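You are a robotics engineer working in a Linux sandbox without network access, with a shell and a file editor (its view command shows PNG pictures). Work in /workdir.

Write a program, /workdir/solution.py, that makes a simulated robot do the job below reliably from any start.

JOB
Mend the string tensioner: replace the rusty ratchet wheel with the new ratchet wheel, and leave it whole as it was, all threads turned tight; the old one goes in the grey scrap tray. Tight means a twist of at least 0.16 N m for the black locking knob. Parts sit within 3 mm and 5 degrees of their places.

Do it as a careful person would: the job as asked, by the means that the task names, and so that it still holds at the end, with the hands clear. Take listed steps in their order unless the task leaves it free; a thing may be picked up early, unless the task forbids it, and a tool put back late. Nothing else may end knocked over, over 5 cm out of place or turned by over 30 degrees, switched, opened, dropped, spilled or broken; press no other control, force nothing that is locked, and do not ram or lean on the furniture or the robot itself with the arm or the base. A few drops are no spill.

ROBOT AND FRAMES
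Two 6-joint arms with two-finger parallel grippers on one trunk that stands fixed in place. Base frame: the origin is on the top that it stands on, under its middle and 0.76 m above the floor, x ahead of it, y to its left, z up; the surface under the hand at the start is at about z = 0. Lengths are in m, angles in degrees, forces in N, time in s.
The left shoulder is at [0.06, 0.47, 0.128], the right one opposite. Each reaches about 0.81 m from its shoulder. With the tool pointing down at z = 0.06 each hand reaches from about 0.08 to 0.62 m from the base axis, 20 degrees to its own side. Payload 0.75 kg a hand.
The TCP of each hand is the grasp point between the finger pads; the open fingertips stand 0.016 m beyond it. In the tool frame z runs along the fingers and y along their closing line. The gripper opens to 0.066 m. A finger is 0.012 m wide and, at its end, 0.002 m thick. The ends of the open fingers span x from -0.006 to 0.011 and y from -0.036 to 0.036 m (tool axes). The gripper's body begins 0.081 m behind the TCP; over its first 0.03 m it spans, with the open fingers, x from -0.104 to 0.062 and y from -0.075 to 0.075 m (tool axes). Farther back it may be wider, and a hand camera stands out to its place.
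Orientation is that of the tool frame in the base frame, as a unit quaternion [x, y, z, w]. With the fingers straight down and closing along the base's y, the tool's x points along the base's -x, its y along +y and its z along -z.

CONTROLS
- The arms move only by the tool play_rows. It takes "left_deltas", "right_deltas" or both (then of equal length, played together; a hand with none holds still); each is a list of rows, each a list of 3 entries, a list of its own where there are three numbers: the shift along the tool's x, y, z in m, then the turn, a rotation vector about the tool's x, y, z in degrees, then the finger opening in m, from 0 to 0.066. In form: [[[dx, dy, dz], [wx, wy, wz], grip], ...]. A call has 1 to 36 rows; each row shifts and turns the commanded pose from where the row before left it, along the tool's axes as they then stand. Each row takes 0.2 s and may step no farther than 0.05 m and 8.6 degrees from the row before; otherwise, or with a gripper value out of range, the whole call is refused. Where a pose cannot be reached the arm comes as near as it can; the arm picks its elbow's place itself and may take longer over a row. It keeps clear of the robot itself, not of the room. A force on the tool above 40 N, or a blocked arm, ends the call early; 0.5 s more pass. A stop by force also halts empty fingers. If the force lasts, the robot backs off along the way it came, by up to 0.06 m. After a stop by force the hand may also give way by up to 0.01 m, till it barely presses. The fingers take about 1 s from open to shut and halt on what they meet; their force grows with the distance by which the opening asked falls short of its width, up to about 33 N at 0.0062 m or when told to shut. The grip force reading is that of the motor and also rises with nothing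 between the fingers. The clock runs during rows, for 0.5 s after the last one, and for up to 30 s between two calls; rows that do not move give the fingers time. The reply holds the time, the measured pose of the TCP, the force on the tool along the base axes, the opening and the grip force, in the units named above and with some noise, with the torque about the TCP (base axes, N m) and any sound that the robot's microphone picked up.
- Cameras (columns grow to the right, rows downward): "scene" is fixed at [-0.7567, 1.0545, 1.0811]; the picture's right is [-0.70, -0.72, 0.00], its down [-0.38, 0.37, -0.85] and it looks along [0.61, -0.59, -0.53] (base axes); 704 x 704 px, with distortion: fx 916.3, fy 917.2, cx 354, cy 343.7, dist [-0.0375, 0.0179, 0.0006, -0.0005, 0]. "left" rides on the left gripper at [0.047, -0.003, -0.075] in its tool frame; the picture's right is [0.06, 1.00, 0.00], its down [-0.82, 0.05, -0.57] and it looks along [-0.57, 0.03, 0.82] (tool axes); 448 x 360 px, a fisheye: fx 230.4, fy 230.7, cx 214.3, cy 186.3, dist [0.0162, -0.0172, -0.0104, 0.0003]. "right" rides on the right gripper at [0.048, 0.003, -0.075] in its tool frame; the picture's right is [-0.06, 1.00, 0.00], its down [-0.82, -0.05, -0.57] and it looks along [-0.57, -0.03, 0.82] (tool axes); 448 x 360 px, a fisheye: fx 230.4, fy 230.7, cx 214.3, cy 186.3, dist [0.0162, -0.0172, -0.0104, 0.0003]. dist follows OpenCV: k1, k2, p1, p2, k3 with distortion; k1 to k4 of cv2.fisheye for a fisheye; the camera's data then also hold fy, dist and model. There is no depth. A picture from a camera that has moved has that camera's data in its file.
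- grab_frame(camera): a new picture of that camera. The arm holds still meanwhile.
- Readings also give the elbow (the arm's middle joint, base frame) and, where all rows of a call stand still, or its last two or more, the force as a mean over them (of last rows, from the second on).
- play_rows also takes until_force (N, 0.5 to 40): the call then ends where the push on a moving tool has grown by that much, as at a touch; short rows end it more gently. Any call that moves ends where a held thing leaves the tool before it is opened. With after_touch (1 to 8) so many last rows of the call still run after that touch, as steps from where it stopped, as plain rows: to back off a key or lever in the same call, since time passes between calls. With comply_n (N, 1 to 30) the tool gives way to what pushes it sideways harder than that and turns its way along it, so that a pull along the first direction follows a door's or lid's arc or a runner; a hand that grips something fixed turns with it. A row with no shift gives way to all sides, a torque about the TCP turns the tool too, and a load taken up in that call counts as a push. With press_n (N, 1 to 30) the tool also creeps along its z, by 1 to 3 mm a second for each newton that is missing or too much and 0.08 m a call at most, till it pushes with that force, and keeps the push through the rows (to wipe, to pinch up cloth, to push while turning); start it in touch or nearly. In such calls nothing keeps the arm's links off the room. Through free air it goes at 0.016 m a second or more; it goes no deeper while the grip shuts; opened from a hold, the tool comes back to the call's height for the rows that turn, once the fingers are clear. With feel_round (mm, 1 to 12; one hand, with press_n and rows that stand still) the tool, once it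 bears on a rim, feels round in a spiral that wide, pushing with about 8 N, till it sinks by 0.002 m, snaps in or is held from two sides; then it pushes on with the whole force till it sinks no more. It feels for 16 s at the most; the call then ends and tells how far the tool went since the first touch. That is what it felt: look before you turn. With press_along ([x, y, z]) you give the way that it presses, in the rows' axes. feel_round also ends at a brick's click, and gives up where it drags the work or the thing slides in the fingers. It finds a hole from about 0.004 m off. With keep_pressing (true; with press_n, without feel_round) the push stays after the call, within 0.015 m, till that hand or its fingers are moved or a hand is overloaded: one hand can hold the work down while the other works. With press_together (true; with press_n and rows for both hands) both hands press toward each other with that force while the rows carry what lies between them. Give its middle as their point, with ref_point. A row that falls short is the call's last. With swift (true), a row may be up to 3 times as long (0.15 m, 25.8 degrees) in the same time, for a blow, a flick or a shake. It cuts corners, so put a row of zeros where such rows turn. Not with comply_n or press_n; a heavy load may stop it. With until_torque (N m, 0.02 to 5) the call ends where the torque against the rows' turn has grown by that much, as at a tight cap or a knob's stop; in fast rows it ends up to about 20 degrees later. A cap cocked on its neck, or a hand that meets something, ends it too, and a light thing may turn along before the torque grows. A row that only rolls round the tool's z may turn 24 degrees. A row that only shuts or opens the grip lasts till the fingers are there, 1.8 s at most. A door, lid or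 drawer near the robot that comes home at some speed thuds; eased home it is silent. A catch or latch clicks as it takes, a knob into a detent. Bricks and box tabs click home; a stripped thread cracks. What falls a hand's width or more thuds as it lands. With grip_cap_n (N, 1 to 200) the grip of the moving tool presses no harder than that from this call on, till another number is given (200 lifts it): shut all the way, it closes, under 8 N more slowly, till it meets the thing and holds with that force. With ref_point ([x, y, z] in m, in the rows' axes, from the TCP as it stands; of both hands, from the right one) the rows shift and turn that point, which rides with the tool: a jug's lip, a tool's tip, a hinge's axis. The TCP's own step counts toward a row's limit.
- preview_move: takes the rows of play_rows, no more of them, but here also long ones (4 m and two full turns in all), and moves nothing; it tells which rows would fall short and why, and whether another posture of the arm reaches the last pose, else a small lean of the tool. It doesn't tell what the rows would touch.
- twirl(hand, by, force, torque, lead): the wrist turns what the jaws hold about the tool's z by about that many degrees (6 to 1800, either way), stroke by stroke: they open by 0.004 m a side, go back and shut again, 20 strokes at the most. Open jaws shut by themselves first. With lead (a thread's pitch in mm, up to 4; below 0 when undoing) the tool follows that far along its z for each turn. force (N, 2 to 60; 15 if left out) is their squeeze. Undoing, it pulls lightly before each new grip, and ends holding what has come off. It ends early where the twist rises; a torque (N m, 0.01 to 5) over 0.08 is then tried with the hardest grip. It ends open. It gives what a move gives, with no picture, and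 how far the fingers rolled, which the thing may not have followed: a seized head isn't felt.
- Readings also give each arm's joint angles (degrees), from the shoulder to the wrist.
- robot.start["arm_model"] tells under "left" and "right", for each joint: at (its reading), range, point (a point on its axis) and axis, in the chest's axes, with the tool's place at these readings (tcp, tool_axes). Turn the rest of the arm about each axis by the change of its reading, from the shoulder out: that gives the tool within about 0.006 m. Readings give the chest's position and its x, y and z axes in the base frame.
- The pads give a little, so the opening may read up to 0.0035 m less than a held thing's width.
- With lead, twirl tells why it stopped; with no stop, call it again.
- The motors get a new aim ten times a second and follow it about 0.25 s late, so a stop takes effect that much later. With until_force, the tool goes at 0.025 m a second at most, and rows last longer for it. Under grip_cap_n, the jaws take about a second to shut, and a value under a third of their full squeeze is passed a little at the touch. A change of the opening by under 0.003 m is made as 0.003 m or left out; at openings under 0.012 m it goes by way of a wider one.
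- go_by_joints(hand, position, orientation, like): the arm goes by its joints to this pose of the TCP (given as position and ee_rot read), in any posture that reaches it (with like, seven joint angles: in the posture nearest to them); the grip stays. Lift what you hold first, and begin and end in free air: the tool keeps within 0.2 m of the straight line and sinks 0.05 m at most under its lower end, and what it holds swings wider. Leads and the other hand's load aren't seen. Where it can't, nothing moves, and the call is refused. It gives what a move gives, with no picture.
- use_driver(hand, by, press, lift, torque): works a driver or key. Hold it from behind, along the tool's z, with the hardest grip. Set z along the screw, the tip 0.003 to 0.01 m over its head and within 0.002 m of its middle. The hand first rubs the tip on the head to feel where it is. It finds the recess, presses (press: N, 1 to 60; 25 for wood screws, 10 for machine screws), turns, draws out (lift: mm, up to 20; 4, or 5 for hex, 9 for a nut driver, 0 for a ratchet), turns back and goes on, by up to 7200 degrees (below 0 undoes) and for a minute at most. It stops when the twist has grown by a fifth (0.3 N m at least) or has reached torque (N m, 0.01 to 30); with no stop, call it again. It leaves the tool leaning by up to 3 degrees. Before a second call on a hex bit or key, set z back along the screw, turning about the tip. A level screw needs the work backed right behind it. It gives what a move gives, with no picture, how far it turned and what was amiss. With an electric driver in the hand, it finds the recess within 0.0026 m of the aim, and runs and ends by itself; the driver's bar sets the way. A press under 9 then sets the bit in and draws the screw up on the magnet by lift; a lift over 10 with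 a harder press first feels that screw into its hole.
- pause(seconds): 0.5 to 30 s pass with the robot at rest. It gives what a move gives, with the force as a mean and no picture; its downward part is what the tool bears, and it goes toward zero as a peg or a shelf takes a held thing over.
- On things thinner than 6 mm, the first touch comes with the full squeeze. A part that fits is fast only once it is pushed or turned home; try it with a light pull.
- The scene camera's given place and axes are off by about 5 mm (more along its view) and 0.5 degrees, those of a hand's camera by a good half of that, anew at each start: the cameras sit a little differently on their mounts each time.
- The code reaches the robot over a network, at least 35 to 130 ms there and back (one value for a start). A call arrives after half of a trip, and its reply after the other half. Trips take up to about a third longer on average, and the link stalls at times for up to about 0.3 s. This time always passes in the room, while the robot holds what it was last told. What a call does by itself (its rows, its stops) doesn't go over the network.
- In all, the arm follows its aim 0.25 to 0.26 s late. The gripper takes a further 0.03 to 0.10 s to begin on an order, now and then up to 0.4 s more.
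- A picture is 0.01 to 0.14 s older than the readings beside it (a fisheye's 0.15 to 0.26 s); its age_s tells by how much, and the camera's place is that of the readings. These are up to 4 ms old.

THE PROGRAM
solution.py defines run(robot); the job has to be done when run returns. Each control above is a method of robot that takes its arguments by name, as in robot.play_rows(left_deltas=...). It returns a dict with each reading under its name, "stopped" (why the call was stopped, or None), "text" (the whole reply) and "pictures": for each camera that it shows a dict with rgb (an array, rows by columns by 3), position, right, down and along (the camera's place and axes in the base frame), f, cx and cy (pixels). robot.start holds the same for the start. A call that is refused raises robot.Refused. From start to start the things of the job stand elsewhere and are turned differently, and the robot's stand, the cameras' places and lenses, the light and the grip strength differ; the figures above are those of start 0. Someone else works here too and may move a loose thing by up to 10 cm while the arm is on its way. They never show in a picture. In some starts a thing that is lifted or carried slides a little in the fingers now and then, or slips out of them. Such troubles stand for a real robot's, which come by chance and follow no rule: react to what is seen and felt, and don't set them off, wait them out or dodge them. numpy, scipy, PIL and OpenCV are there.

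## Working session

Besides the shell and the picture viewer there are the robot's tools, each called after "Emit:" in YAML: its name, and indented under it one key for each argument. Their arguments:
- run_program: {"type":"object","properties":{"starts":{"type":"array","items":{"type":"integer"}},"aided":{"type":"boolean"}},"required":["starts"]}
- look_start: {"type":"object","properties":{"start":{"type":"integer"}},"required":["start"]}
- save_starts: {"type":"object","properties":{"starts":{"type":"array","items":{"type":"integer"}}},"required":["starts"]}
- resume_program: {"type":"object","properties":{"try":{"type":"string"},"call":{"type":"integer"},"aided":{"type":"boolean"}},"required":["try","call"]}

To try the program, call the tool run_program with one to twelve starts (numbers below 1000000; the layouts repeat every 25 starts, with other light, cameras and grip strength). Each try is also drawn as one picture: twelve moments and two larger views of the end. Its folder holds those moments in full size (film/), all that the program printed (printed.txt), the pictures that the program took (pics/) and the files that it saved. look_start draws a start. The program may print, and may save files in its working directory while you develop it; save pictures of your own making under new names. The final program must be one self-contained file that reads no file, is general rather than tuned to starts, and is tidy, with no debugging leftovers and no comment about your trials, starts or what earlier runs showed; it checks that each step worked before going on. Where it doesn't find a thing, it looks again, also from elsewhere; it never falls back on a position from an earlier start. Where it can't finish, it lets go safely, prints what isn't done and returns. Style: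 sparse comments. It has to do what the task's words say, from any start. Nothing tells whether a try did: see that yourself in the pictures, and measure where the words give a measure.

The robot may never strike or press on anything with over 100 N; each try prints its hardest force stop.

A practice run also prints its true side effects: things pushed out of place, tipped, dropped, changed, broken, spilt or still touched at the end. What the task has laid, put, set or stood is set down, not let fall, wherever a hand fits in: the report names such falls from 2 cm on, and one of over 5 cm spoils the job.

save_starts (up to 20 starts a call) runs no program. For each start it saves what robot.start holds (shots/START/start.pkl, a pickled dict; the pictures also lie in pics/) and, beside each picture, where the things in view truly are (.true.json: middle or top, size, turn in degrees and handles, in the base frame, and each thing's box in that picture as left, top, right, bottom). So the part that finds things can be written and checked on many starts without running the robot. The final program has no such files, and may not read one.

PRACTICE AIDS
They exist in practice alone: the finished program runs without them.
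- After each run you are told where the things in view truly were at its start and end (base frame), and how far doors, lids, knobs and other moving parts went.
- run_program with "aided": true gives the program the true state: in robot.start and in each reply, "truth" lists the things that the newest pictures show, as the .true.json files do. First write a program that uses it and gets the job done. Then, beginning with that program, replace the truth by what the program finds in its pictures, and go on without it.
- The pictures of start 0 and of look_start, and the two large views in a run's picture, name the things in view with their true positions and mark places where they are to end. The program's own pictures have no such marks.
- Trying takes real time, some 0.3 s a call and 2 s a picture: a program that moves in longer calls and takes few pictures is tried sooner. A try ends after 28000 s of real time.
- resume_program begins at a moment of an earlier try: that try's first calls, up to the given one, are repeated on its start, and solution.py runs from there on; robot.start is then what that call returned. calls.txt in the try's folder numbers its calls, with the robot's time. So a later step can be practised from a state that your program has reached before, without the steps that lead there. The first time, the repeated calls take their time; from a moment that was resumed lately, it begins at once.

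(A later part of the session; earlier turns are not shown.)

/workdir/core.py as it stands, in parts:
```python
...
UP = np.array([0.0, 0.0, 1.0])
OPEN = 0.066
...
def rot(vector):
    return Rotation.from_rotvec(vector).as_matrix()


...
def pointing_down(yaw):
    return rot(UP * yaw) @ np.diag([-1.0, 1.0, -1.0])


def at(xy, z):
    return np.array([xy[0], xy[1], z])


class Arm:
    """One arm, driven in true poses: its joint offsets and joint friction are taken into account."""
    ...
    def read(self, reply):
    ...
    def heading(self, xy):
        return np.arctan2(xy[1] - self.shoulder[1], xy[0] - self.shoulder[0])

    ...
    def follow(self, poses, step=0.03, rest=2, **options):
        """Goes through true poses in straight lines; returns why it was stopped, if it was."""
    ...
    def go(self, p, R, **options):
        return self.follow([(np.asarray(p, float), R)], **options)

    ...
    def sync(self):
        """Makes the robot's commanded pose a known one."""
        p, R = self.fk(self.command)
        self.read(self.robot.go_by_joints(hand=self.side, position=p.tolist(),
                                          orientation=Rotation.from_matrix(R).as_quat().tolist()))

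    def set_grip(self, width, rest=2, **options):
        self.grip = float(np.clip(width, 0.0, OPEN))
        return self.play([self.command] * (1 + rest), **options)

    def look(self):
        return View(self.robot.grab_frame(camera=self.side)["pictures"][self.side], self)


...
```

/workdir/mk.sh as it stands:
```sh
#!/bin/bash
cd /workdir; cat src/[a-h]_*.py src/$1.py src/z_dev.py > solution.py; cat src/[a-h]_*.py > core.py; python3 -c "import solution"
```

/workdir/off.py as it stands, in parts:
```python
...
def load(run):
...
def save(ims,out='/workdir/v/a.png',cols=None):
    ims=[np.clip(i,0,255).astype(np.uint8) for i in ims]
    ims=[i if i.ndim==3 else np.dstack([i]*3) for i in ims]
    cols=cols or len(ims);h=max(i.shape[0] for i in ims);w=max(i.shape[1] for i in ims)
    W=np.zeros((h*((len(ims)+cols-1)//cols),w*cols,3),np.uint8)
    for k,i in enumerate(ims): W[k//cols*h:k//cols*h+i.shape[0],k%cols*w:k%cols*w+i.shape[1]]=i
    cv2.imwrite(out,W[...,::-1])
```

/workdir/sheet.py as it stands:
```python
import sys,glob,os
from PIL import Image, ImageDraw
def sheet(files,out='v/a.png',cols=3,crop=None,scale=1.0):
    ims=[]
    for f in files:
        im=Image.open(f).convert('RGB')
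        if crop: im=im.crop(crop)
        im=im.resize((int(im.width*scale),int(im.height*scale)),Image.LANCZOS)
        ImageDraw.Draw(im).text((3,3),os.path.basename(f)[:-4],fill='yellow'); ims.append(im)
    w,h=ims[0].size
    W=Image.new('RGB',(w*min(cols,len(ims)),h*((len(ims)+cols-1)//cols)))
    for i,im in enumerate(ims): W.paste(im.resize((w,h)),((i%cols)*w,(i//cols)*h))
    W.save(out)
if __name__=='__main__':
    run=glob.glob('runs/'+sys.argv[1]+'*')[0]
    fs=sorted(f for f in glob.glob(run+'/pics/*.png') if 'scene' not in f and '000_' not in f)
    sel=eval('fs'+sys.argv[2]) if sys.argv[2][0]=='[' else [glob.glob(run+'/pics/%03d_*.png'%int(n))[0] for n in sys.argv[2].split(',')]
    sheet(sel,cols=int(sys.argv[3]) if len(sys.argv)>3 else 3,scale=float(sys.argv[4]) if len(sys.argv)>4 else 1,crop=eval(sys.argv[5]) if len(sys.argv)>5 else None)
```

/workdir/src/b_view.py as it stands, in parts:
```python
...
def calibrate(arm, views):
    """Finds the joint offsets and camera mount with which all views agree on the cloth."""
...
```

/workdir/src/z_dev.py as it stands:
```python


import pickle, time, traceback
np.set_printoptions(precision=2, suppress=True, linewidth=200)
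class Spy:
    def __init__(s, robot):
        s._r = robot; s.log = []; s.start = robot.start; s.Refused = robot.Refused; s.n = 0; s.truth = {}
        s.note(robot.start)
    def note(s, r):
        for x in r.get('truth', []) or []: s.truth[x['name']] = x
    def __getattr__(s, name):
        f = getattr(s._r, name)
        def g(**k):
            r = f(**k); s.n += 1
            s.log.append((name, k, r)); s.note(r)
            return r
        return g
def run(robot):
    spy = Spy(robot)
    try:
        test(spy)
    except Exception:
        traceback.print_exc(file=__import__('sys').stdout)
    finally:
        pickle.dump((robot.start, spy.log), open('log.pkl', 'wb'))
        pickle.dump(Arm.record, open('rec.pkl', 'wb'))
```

View /workdir/v/a.png

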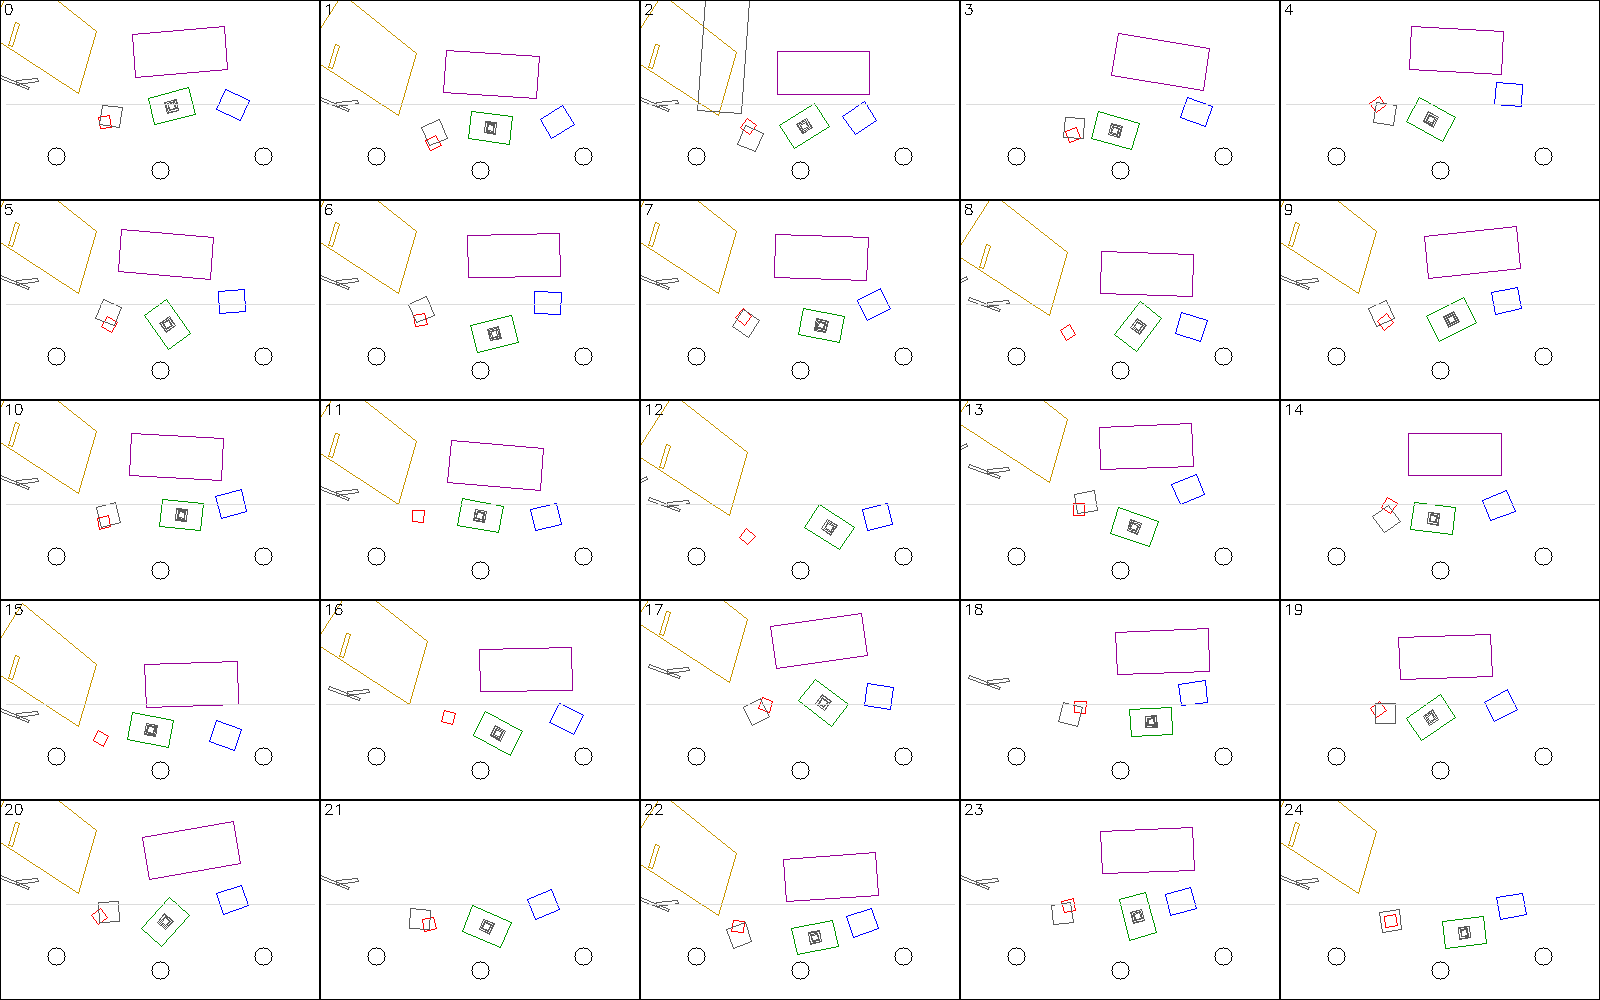

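```bash
cd /workdir && cat > src/t5.py <<'E'

def test(robot):
    robot.start = pickle.load(open('/workdir/runs/008_start9/log.pkl','rb'))[0]
    A = Arm(robot, 'right'); L = Arm(robot, 'left'); Arm.learning = False
    A.errors = np.r_[np.radians([0.06,0.35,-0.75,-2.53,1.78]), np.array([3.03,1.35,-4.76])/1000, 0,0,0]
    A.read(robot.pause(seconds=0.5)); A.grip = 0
    A.command = A.q.copy(); A.sync()
    c = np.array([0.2394,-0.0531])
    def T(n):
        A.look(); x = robot.truth[n]; return x['centre'], x['yaw'], x['tilt']
    def st(tag): print(tag, robot.n, 't', A.reply['time'], A.p*1000, 'w %.1f' % (A.width*1000), A.reply['right_grip_force'], A.force, A.reply['stopped'] or '', A.reply['text'].split('chest axes')[1][62:].strip())
    R = pointing_down(np.radians(-63+180))
    def park(n, k, z):
        k = np.array(k); Rk = pointing_down(A.heading(k))
        A.follow([(at(c,0.165),R),(at(k,0.165),Rk),(at(k,z+0.015),Rk)], step=0.04); st('over'); A.look()
        A.go(at(k,z-0.001),Rk,step=0.005); st('down'); print(T(n))
        A.set_grip(OPEN); A.go(at(k,0.06),Rk); print(T(n))
        A.go(at(k,0.165),Rk, step=0.04)
    def take(n, z):
        A.follow([(at(c,0.17),R),(at(c,0.14),R)], step=0.04); A.look()
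        A.go(at(c,z+0.02),R); A.look()
        A.go(at(c,z),R,step=0.01); st('at'); A.look()
        A.set_grip(0, grip_cap_n=15); st('grip'); A.look()
        A.go(at(c,0.155),R,step=0.012); st('up'); print(T(n))
    park('red hand wheel', (0.13,-0.32), 0.02)
    take('white nylon collar', 0.091); park('white nylon collar', (0.05,-0.29), 0.018)
    take('blue drum half', 0.076); park('blue drum half', (0.05,-0.21), 0.017)
    take('brass drum half', 0.062); park('brass drum half', (0.11,-0.15), 0.017)
    for dy in (-90, 0, 70):
        Ry = rot(UP*np.radians(dy)) @ R
        A.follow([(at(c,0.15),Ry),(at(c,0.09),Ry)]); A.look()
        A.go(at(c,0.15),Ry)
    take('rusty ratchet wheel', 0.048)
    t = np.array([0.318,-0.307]); Rt = pointing_down(np.radians(robot.truth['grey scrap tray']['yaw']+90))
    A.follow([(at(c,0.165),R),(at(t,0.165),Rt),(at(t,0.08),Rt)], step=0.04); A.look()
    A.go(at(t,0.023),Rt,step=0.008); st('tray'); A.set_grip(OPEN); A.go(at(t,0.08),Rt); print(T('rusty ratchet wheel'), robot.truth['grey scrap tray'])
    A.go(at(t,0.17),Rt)
    A.go(at(c,0.17),R); A.look()
    for z in (0.13, 0.08, 0.055): A.go(at(c,z),R); A.look()
    A.go(at(c,0.17),R)
    A.go([0.12,-0.22,0.17],pointing_down(A.heading([0.12,-0.22]))); A.look()
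    L.read(A.reply); L.command = L.q.copy(); L.sync()
    views=[]
    for p, y in (([0.28, 0.33, 0.24], 0), ([0.2, 0.27, 0.16], -45), ([0.28, 0.19, 0.2], 45), ([0.19, 0.15, 0.24], 0), ([0.15, 0.3, 0.1], 40), ([0.16,0.2,0.12],-40)):
        L.go(p, pointing_down(L.heading(p) + np.radians(y)), rest=3, step=0.04); views.append(L.look())
    print(calibrate(L, views), L.fit, np.degrees(L.errors[:5]), L.errors[5:8] * 1000)
    w = np.array(robot.truth['new ratchet wheel']['centre']); print(robot.truth['new ratchet wheel'], robot.truth['spare part board'])
    for z, y in ((0.1,0),(0.06,0),(0.06,90),(0.06,-90)):
        L.go(at(w,z), pointing_down(L.heading(w)+np.radians(y))); L.look()
E
./mk.sh t5
```

```text
(no output)
```

Emit:
resume_program:
  try: "009_start9"
  call: 66
  aided: true

```text
start 9: the program ran to its end; ended at 292 s after 122 calls; force stops 0; side effects: none; picture: runs/010_start9/film.png
truly, at the start (base frame, m): tensioner base middle [0.23, -0.052, 0.061], turned -63.0 degrees; new ratchet wheel middle [0.218, 0.247, 0.015], turned 39.0 degrees; brass drum half middle [0.23, -0.052, 0.052], turned -63.0 degrees; blue drum half middle [0.23, -0.052, 0.066], turned -63.0 degrees; white nylon collar middle [0.23, -0.052, 0.081], turned -63.0 degrees; red hand wheel middle [0.23, -0.052, 0.098], turned -63.0 degrees; black locking knob middle [0.23, -0.052, 0.12], turned -63.0 degrees; rusty ratchet wheel middle [0.23, -0.052, 0.038], turned -63.0 degrees; winder scrap top [0.315, -0.302, 0.004], turned -78.0 degrees; grey scrap tray middle [0.315, -0.302, 0.016], turned -78.0 degrees; string hook middle [0.403, 0.603, 0.006], turned 96.0 degrees; stringing awl middle [0.396, 0.667, 0.006], turned 70.0 degrees; tensioner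 leaflet middle [0.535, -0.148, 0.133], turned -84.0 degrees; purple racket string middle [0.64, 0.457, 0.001]; spare part board middle [0.256, 0.265, 0.01], turned -67.0 degrees; torn-off packet strip middle [0.614, 0.664, 0.0], its own corners [[0.663, 0.64, 0.0], [0.669, 0.658, 0.0], [0.565, 0.688, 0.0], [0.56, 0.67, 0.0]], 100% lying open
truly, at the end (base frame, m): tensioner base middle [0.23, -0.052, 0.061], turned -63.0 degrees; new ratchet wheel middle [0.218, 0.247, 0.015], turned 39.0 degrees; brass drum half middle [0.101, -0.148, 0.007], turned -99.0 degrees; blue drum half middle [0.042, -0.209, 0.007], turned -90.0 degrees; white nylon collar middle [0.043, -0.289, 0.008], turned -88.0 degrees; red hand wheel middle [0.123, -0.318, 0.009], turned -65.0 degrees; black locking knob middle [0.132, -0.24, 0.013], turned -72.0 degrees; rusty ratchet wheel middle [0.311, -0.305, 0.012], turned -168.0 degrees; winder scrap top [0.315, -0.302, 0.004], turned -78.0 degrees; spare part board middle [0.256, 0.265, 0.01], turned -67.0 degrees; grey scrap tray middle [0.315, -0.302, 0.016], turned -78.0 degrees; string hook middle [0.403, 0.603, 0.006], turned 96.0 degrees; tensioner leaflet middle [0.535, -0.148, 0.133], turned -84.0 degrees
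truly, parts that move: clipper lever turns from 0 (shut) to 16 (open) degrees: -0 at the start, -0 to -0 on the way, -0 at the end
over 3 t 125.2 [ 130.6  -318.74   35.98] w 50.0 16.1 [-0.81  0.39  3.57]  
down 5 t 127.2 [ 130.59 -318.99   19.65] w 50.0 15.9 [ 0.71 -0.76  9.  ]  
([0.123, -0.318, 0.009], -65.0, 0)
([0.123, -0.318, 0.009], -65.0, 0)
at 15 t 139.1 [240.17 -53.15  91.45] w 66.0 0.1 [0.92 0.74 3.77]  
grip 17 t 142.7 [239.53 -52.99  89.94] w 25.2 12.2 [-0.16 -1.13  3.34]  
up 19 t 145.0 [239.5  -53.05 154.57] w 25.2 12.9 [ 0.19  0.77 -4.67]  
([0.23, -0.052, 0.146], -64.0, 0)
over 21 t 148.8 [  48.75 -289.83   33.13] w 25.2 12.3 [ 0.38 -0.05  3.5 ]  
down 23 t 150.7 [  50.32 -289.08   17.77] w 25.3 12.5 [ 0.32 -1.58  9.67]  
([0.043, -0.289, 0.008], -88.0, 0)
([0.043, -0.289, 0.008], -88.0, 0)
at 33 t 163.0 [240.03 -51.93  76.71] w 66.0 0.1 [0.72 0.96 3.43]  
grip 35 t 165.3 [238.6  -51.83  75.69] w 47.4 12.8 [-0.81 -1.16  4.25]  
up 37 t 167.9 [239.39 -53.46 154.56] w 47.4 12.8 [-0.04  0.97 -5.45]  
([0.231, -0.054, 0.145], -65.0, 0)
over 39 t 171.4 [  49.19 -208.58   30.27] w 47.4 11.9 [-0.73  0.62  3.1 ]  
down 41 t 173.2 [  49.99 -208.08   16.27] w 47.4 13.3 [-1.38 -1.61 10.03]  
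([0.042, -0.209, 0.007], -90.0, 0)
([0.042, -0.209, 0.007], -90.0, 0)
at 51 t 184.5 [239.75 -52.85  61.86] w 66.0 0.0 [0.6  0.78 3.15]  
grip 53 t 186.8 [239.17 -53.09  60.3 ] w 47.8 13.2 [-0.81 -1.35  3.95]  
up 55 t 189.8 [240.63 -52.65 151.84] w 47.8 12.7 [ 0.65  1.39 -6.34]  
([0.231, -0.052, 0.144], -63.0, 0)
over 57 t 193.1 [ 109.57 -148.99   31.53] w 47.8 13.0 [0.39 0.85 1.62]  
down 59 t 195.1 [ 109.73 -148.28   15.87] w 47.8 13.0 [0.11 0.25 7.79]  
([0.101, -0.148, 0.007], -99.0, 0)
([0.101, -0.148, 0.007], -99.0, 0)
at 78 t 224.5 [239.27 -51.73  48.56] w 65.6 0.1 [0.13 1.44 3.5 ]  
grip 80 t 226.6 [239.3  -52.63  46.47] w 51.7 12.5 [-1.58 -2.3   2.37]  
up 82 t 230.0 [240.22 -52.07 152.12] w 51.7 12.9 [ 0.98  1.01 -6.67]  
([0.231, -0.052, 0.143], -63.0, 0)
tray 86 t 238.1 [ 318.46 -305.62   22.09] w 51.7 12.9 [1.01 0.32 2.17]  
([0.311, -0.305, 0.012], -168.0, 0) {'name': 'grey scrap tray', 'centre': [0.315, -0.302, 0.016], 'size': [0.12, 0.1, 0.032], 'yaw': -78.0, 'tilt': 0, 'foot_top_z': [0.0, 0.032]}
True (15, np.float64(0.1389816946630681)) [ 0.12 -0.03 -0.51  0.48 -0.33] [-0.85  0.52  3.91]
{'name': 'new ratchet wheel', 'centre': [0.218, 0.247, 0.015], 'size': [0.052, 0.052, 0.015], 'yaw': 39.0, 'tilt': 0, 'foot_top_z': [0.008, 0.023]} {'name': 'spare part board', 'centre': [0.256, 0.265, 0.01], 'size': [0.09, 0.09, 0.02], 'yaw': -67.0, 'tilt': 0, 'foot_top_z': [0.0, 0.02]}
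```

```bash
cd /workdir && ls runs/010_start9/pics | grep png | tr '\n' ' '; python3 sheet.py 010 '[0:20]' 5 0.8
```

```text
087_right.png 092_right.png 095_right.png 098_right.png 102_right.png 104_right.png 106_right.png 108_right.png 111_right.png 113_right.png 115_right.png 119_right.png 122_right.png 124_right.png 127_right.png 129_right.png 131_right.png 133_right.png 136_right.png 139_right.png 142_right.png 145_right.png 147_right.png 149_right.png 151_right.png 154_right.png 156_right.png 159_right.png 163_right.png 166_right.png 170_right.png 173_right.png 175_right.png 177_right.png 179_right.png 182_right.png 184_right.png 188_right.png 192_right.png 194_right.png 196_right.png 198_right.png 202_right.png 205_left.png 207_left.png 209_left.png 212_left.png 214_left.png 216_left.png 218_left.png 220_left.png 223_left.png 225_left.png 
```

View /workdir/v/a.png

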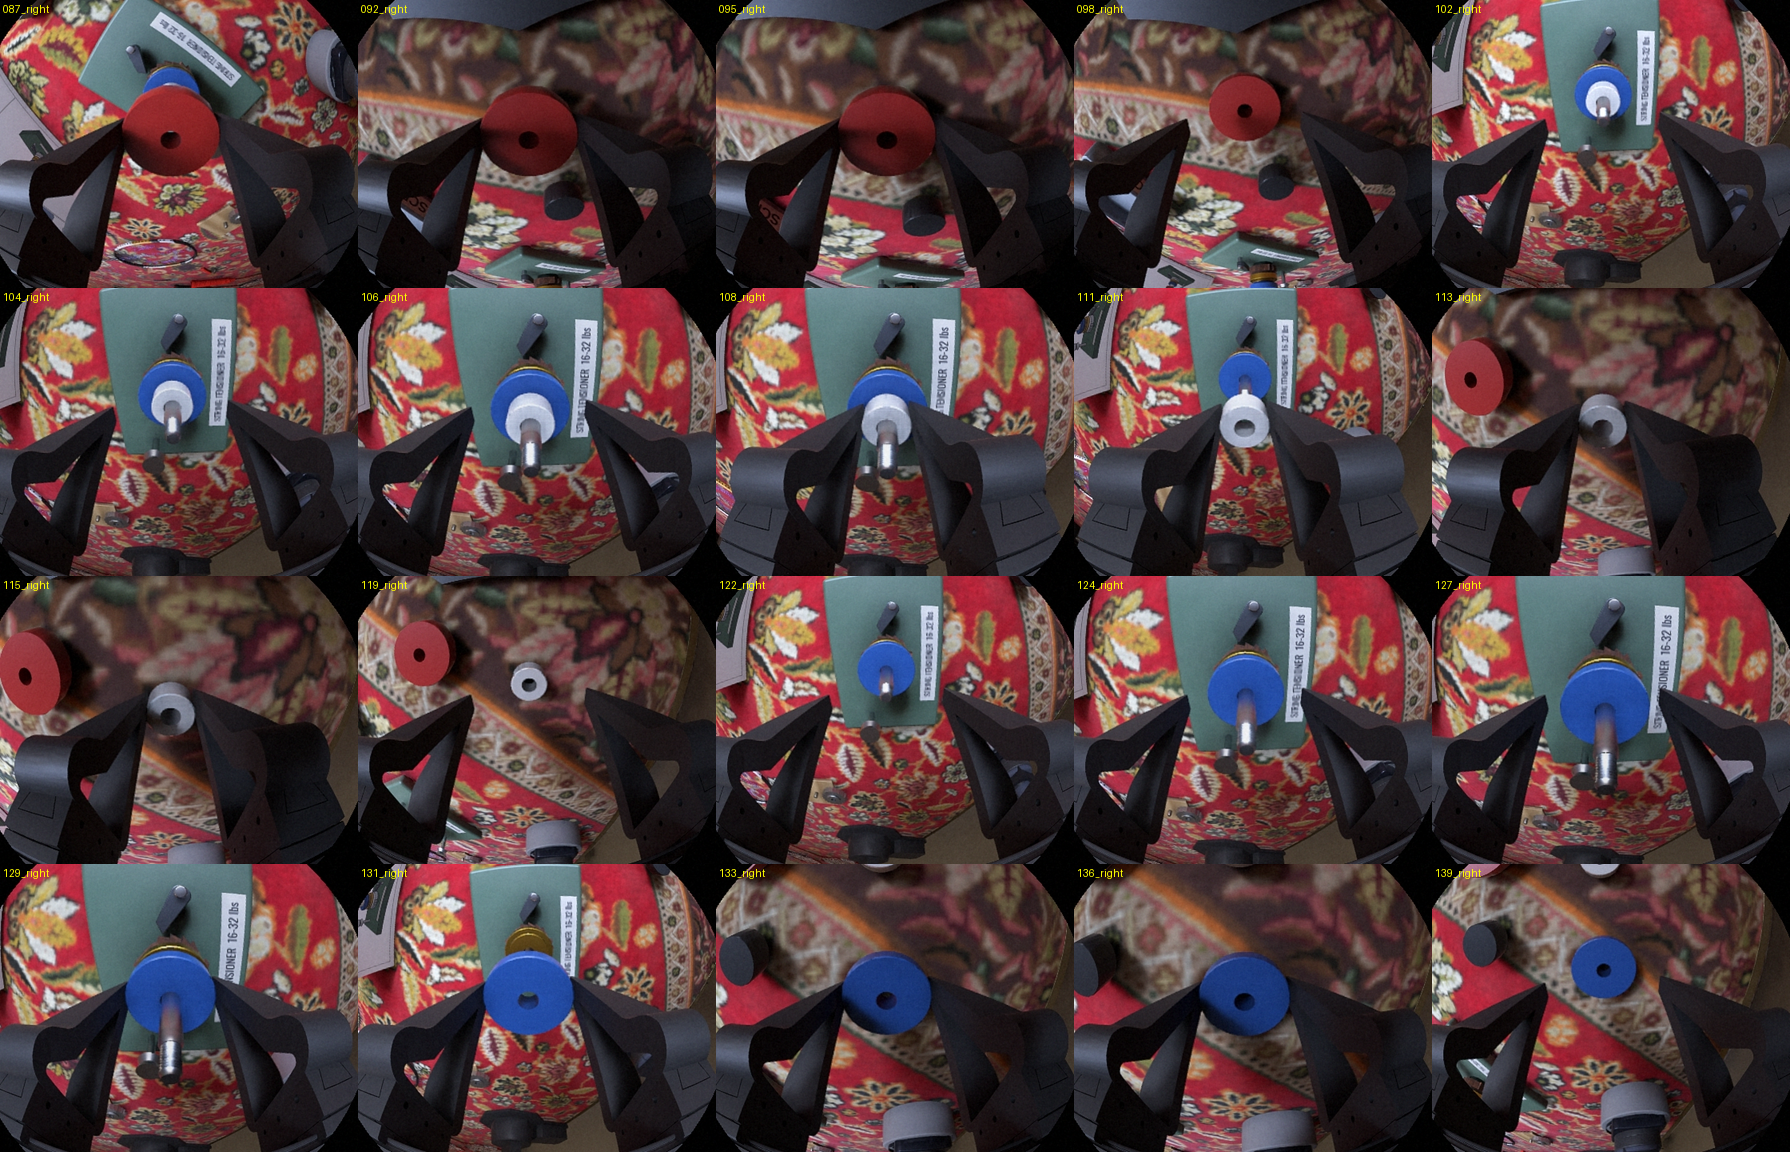

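```bash
cd /workdir && python3 sheet.py 010 '[20:43]' 6 0.9 '(60,10,380,290)'
```

```text
(no output)
```

View /workdir/v/a.png

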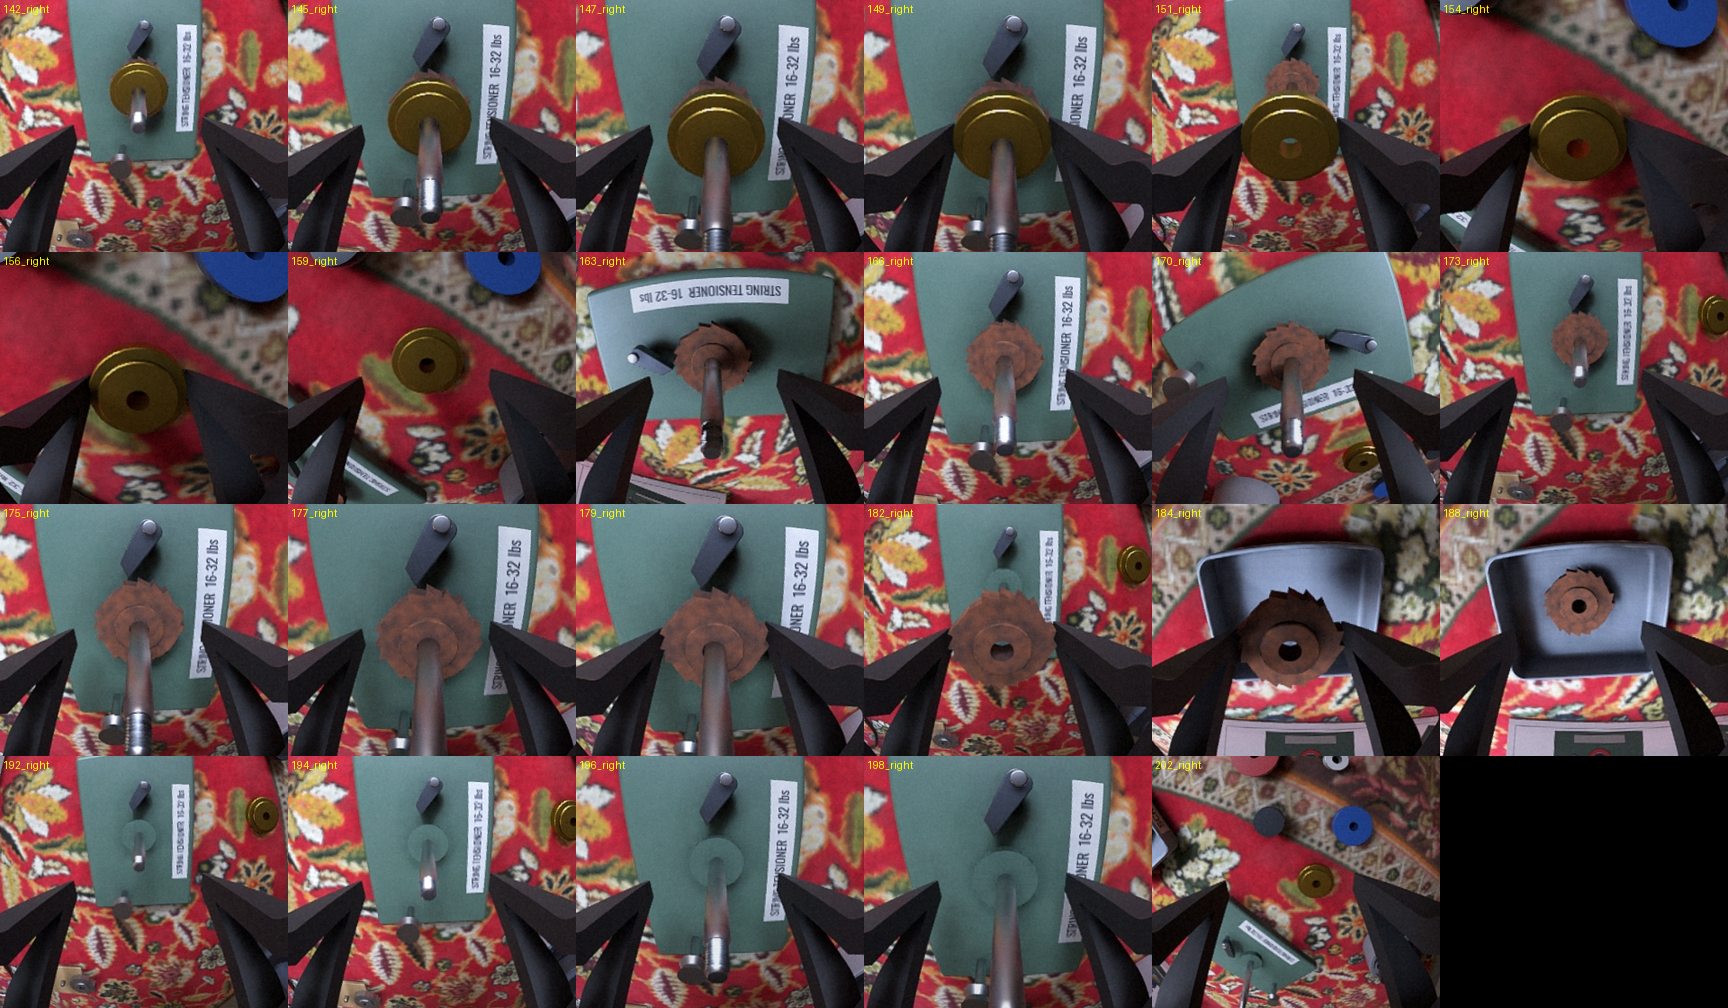

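```bash
cd /workdir && python3 sheet.py 010 '[43:]' 4 1.0
```

```text
(no output)
```

View /workdir/v/a.png

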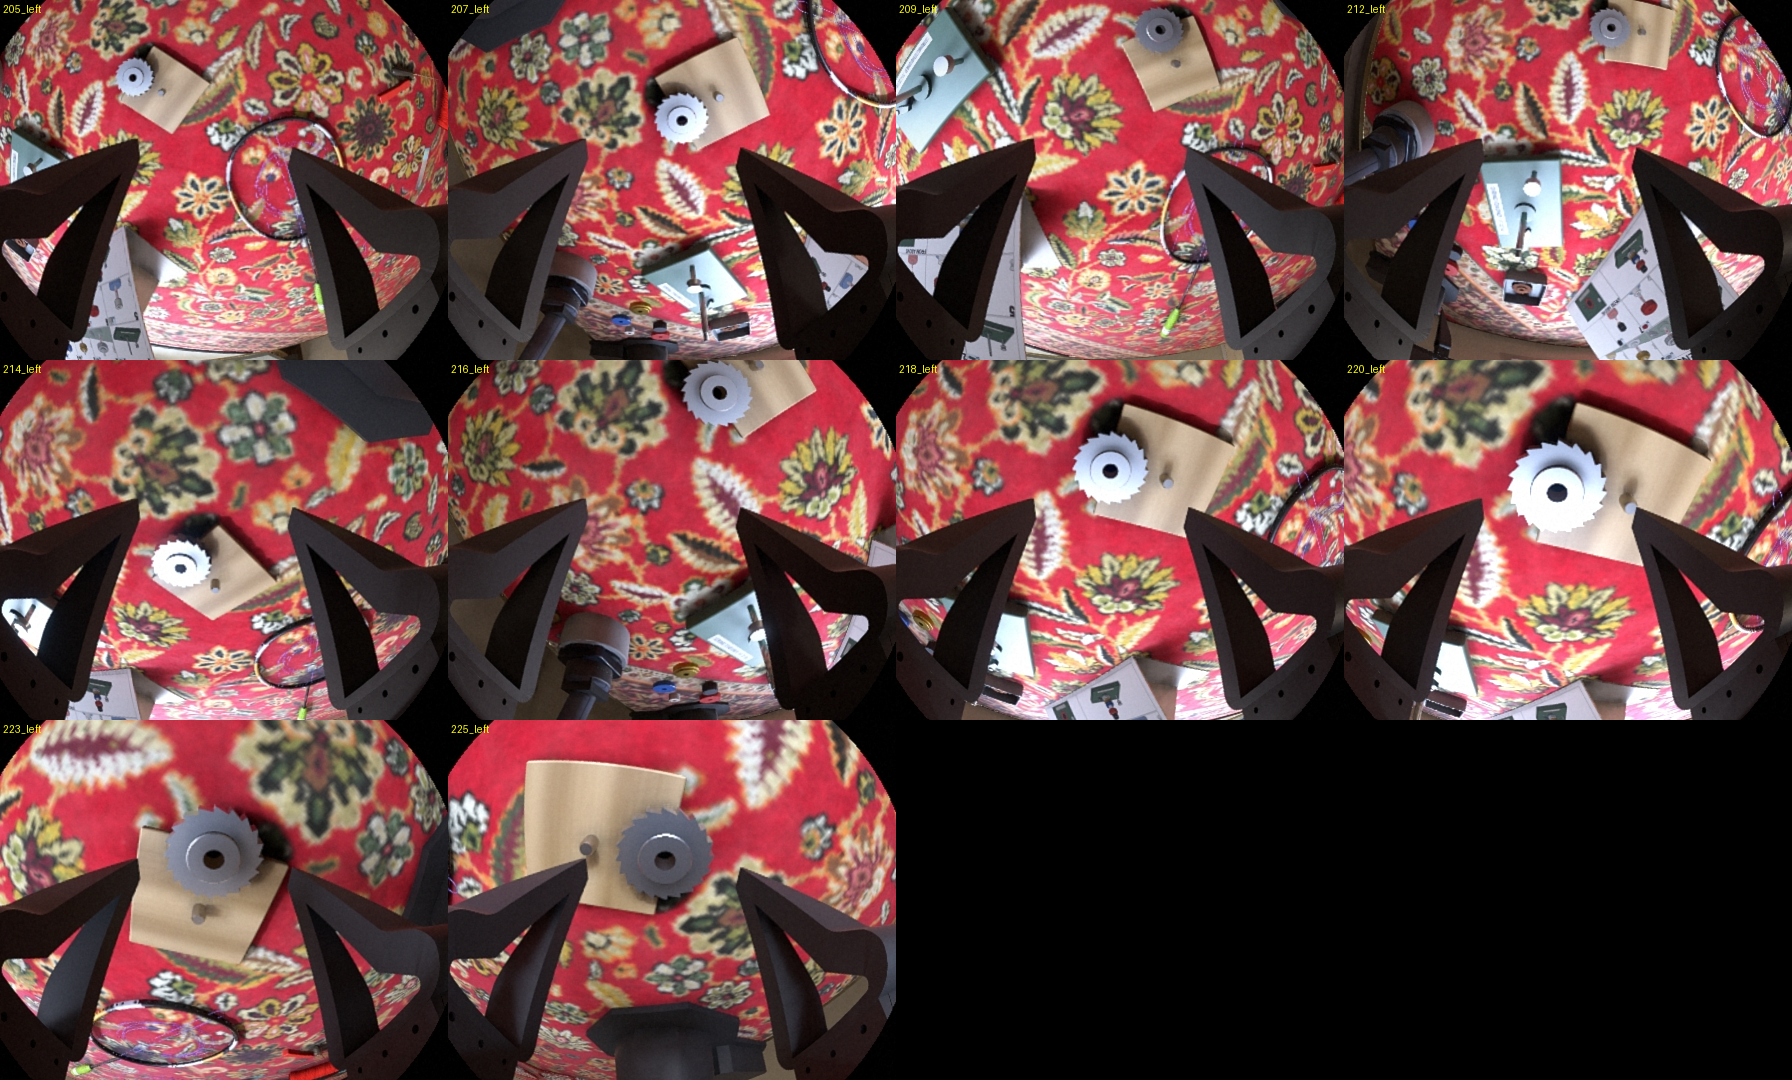

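```bash
cd /workdir && python3 - <<'E'
from PIL import Image
import glob
P='runs/010_start9/pics/'
crops=[('163_right',(150,70,290,210)),('214_left',(120,150,250,280)),('225_left',(150,70,290,210)),('156_right',(140,90,280,230)),('202_right',(150,0,330,180)),('087_right',(140,90,290,240)),('216_left',(190,280,290,360)),('198_right',(150,90,290,290))]
W=Image.new('RGB',(1600,800))
for i,(n,c) in enumerate(crops):
    im=Image.open(P+n+'.png').convert('RGB').crop(c); s=400/max(im.size)
    im=im.resize((int(im.width*s),int(im.height*s)),Image.BICUBIC).point(lambda v:int(255*(v/255)**0.7))
    W.paste(im,((i%4)*400,(i//4)*400))
W.save('v/a.png')
E
ls runs/010_start9/film | head -20
```

```text
00_90s.png
01_101s.png
02_113s.png
03_127s.png
04_145s.png
05_163s.png
06_173s.png
07_193s.png
08_216s.png
09_243s.png
10_271s.png
11_292s.png
```

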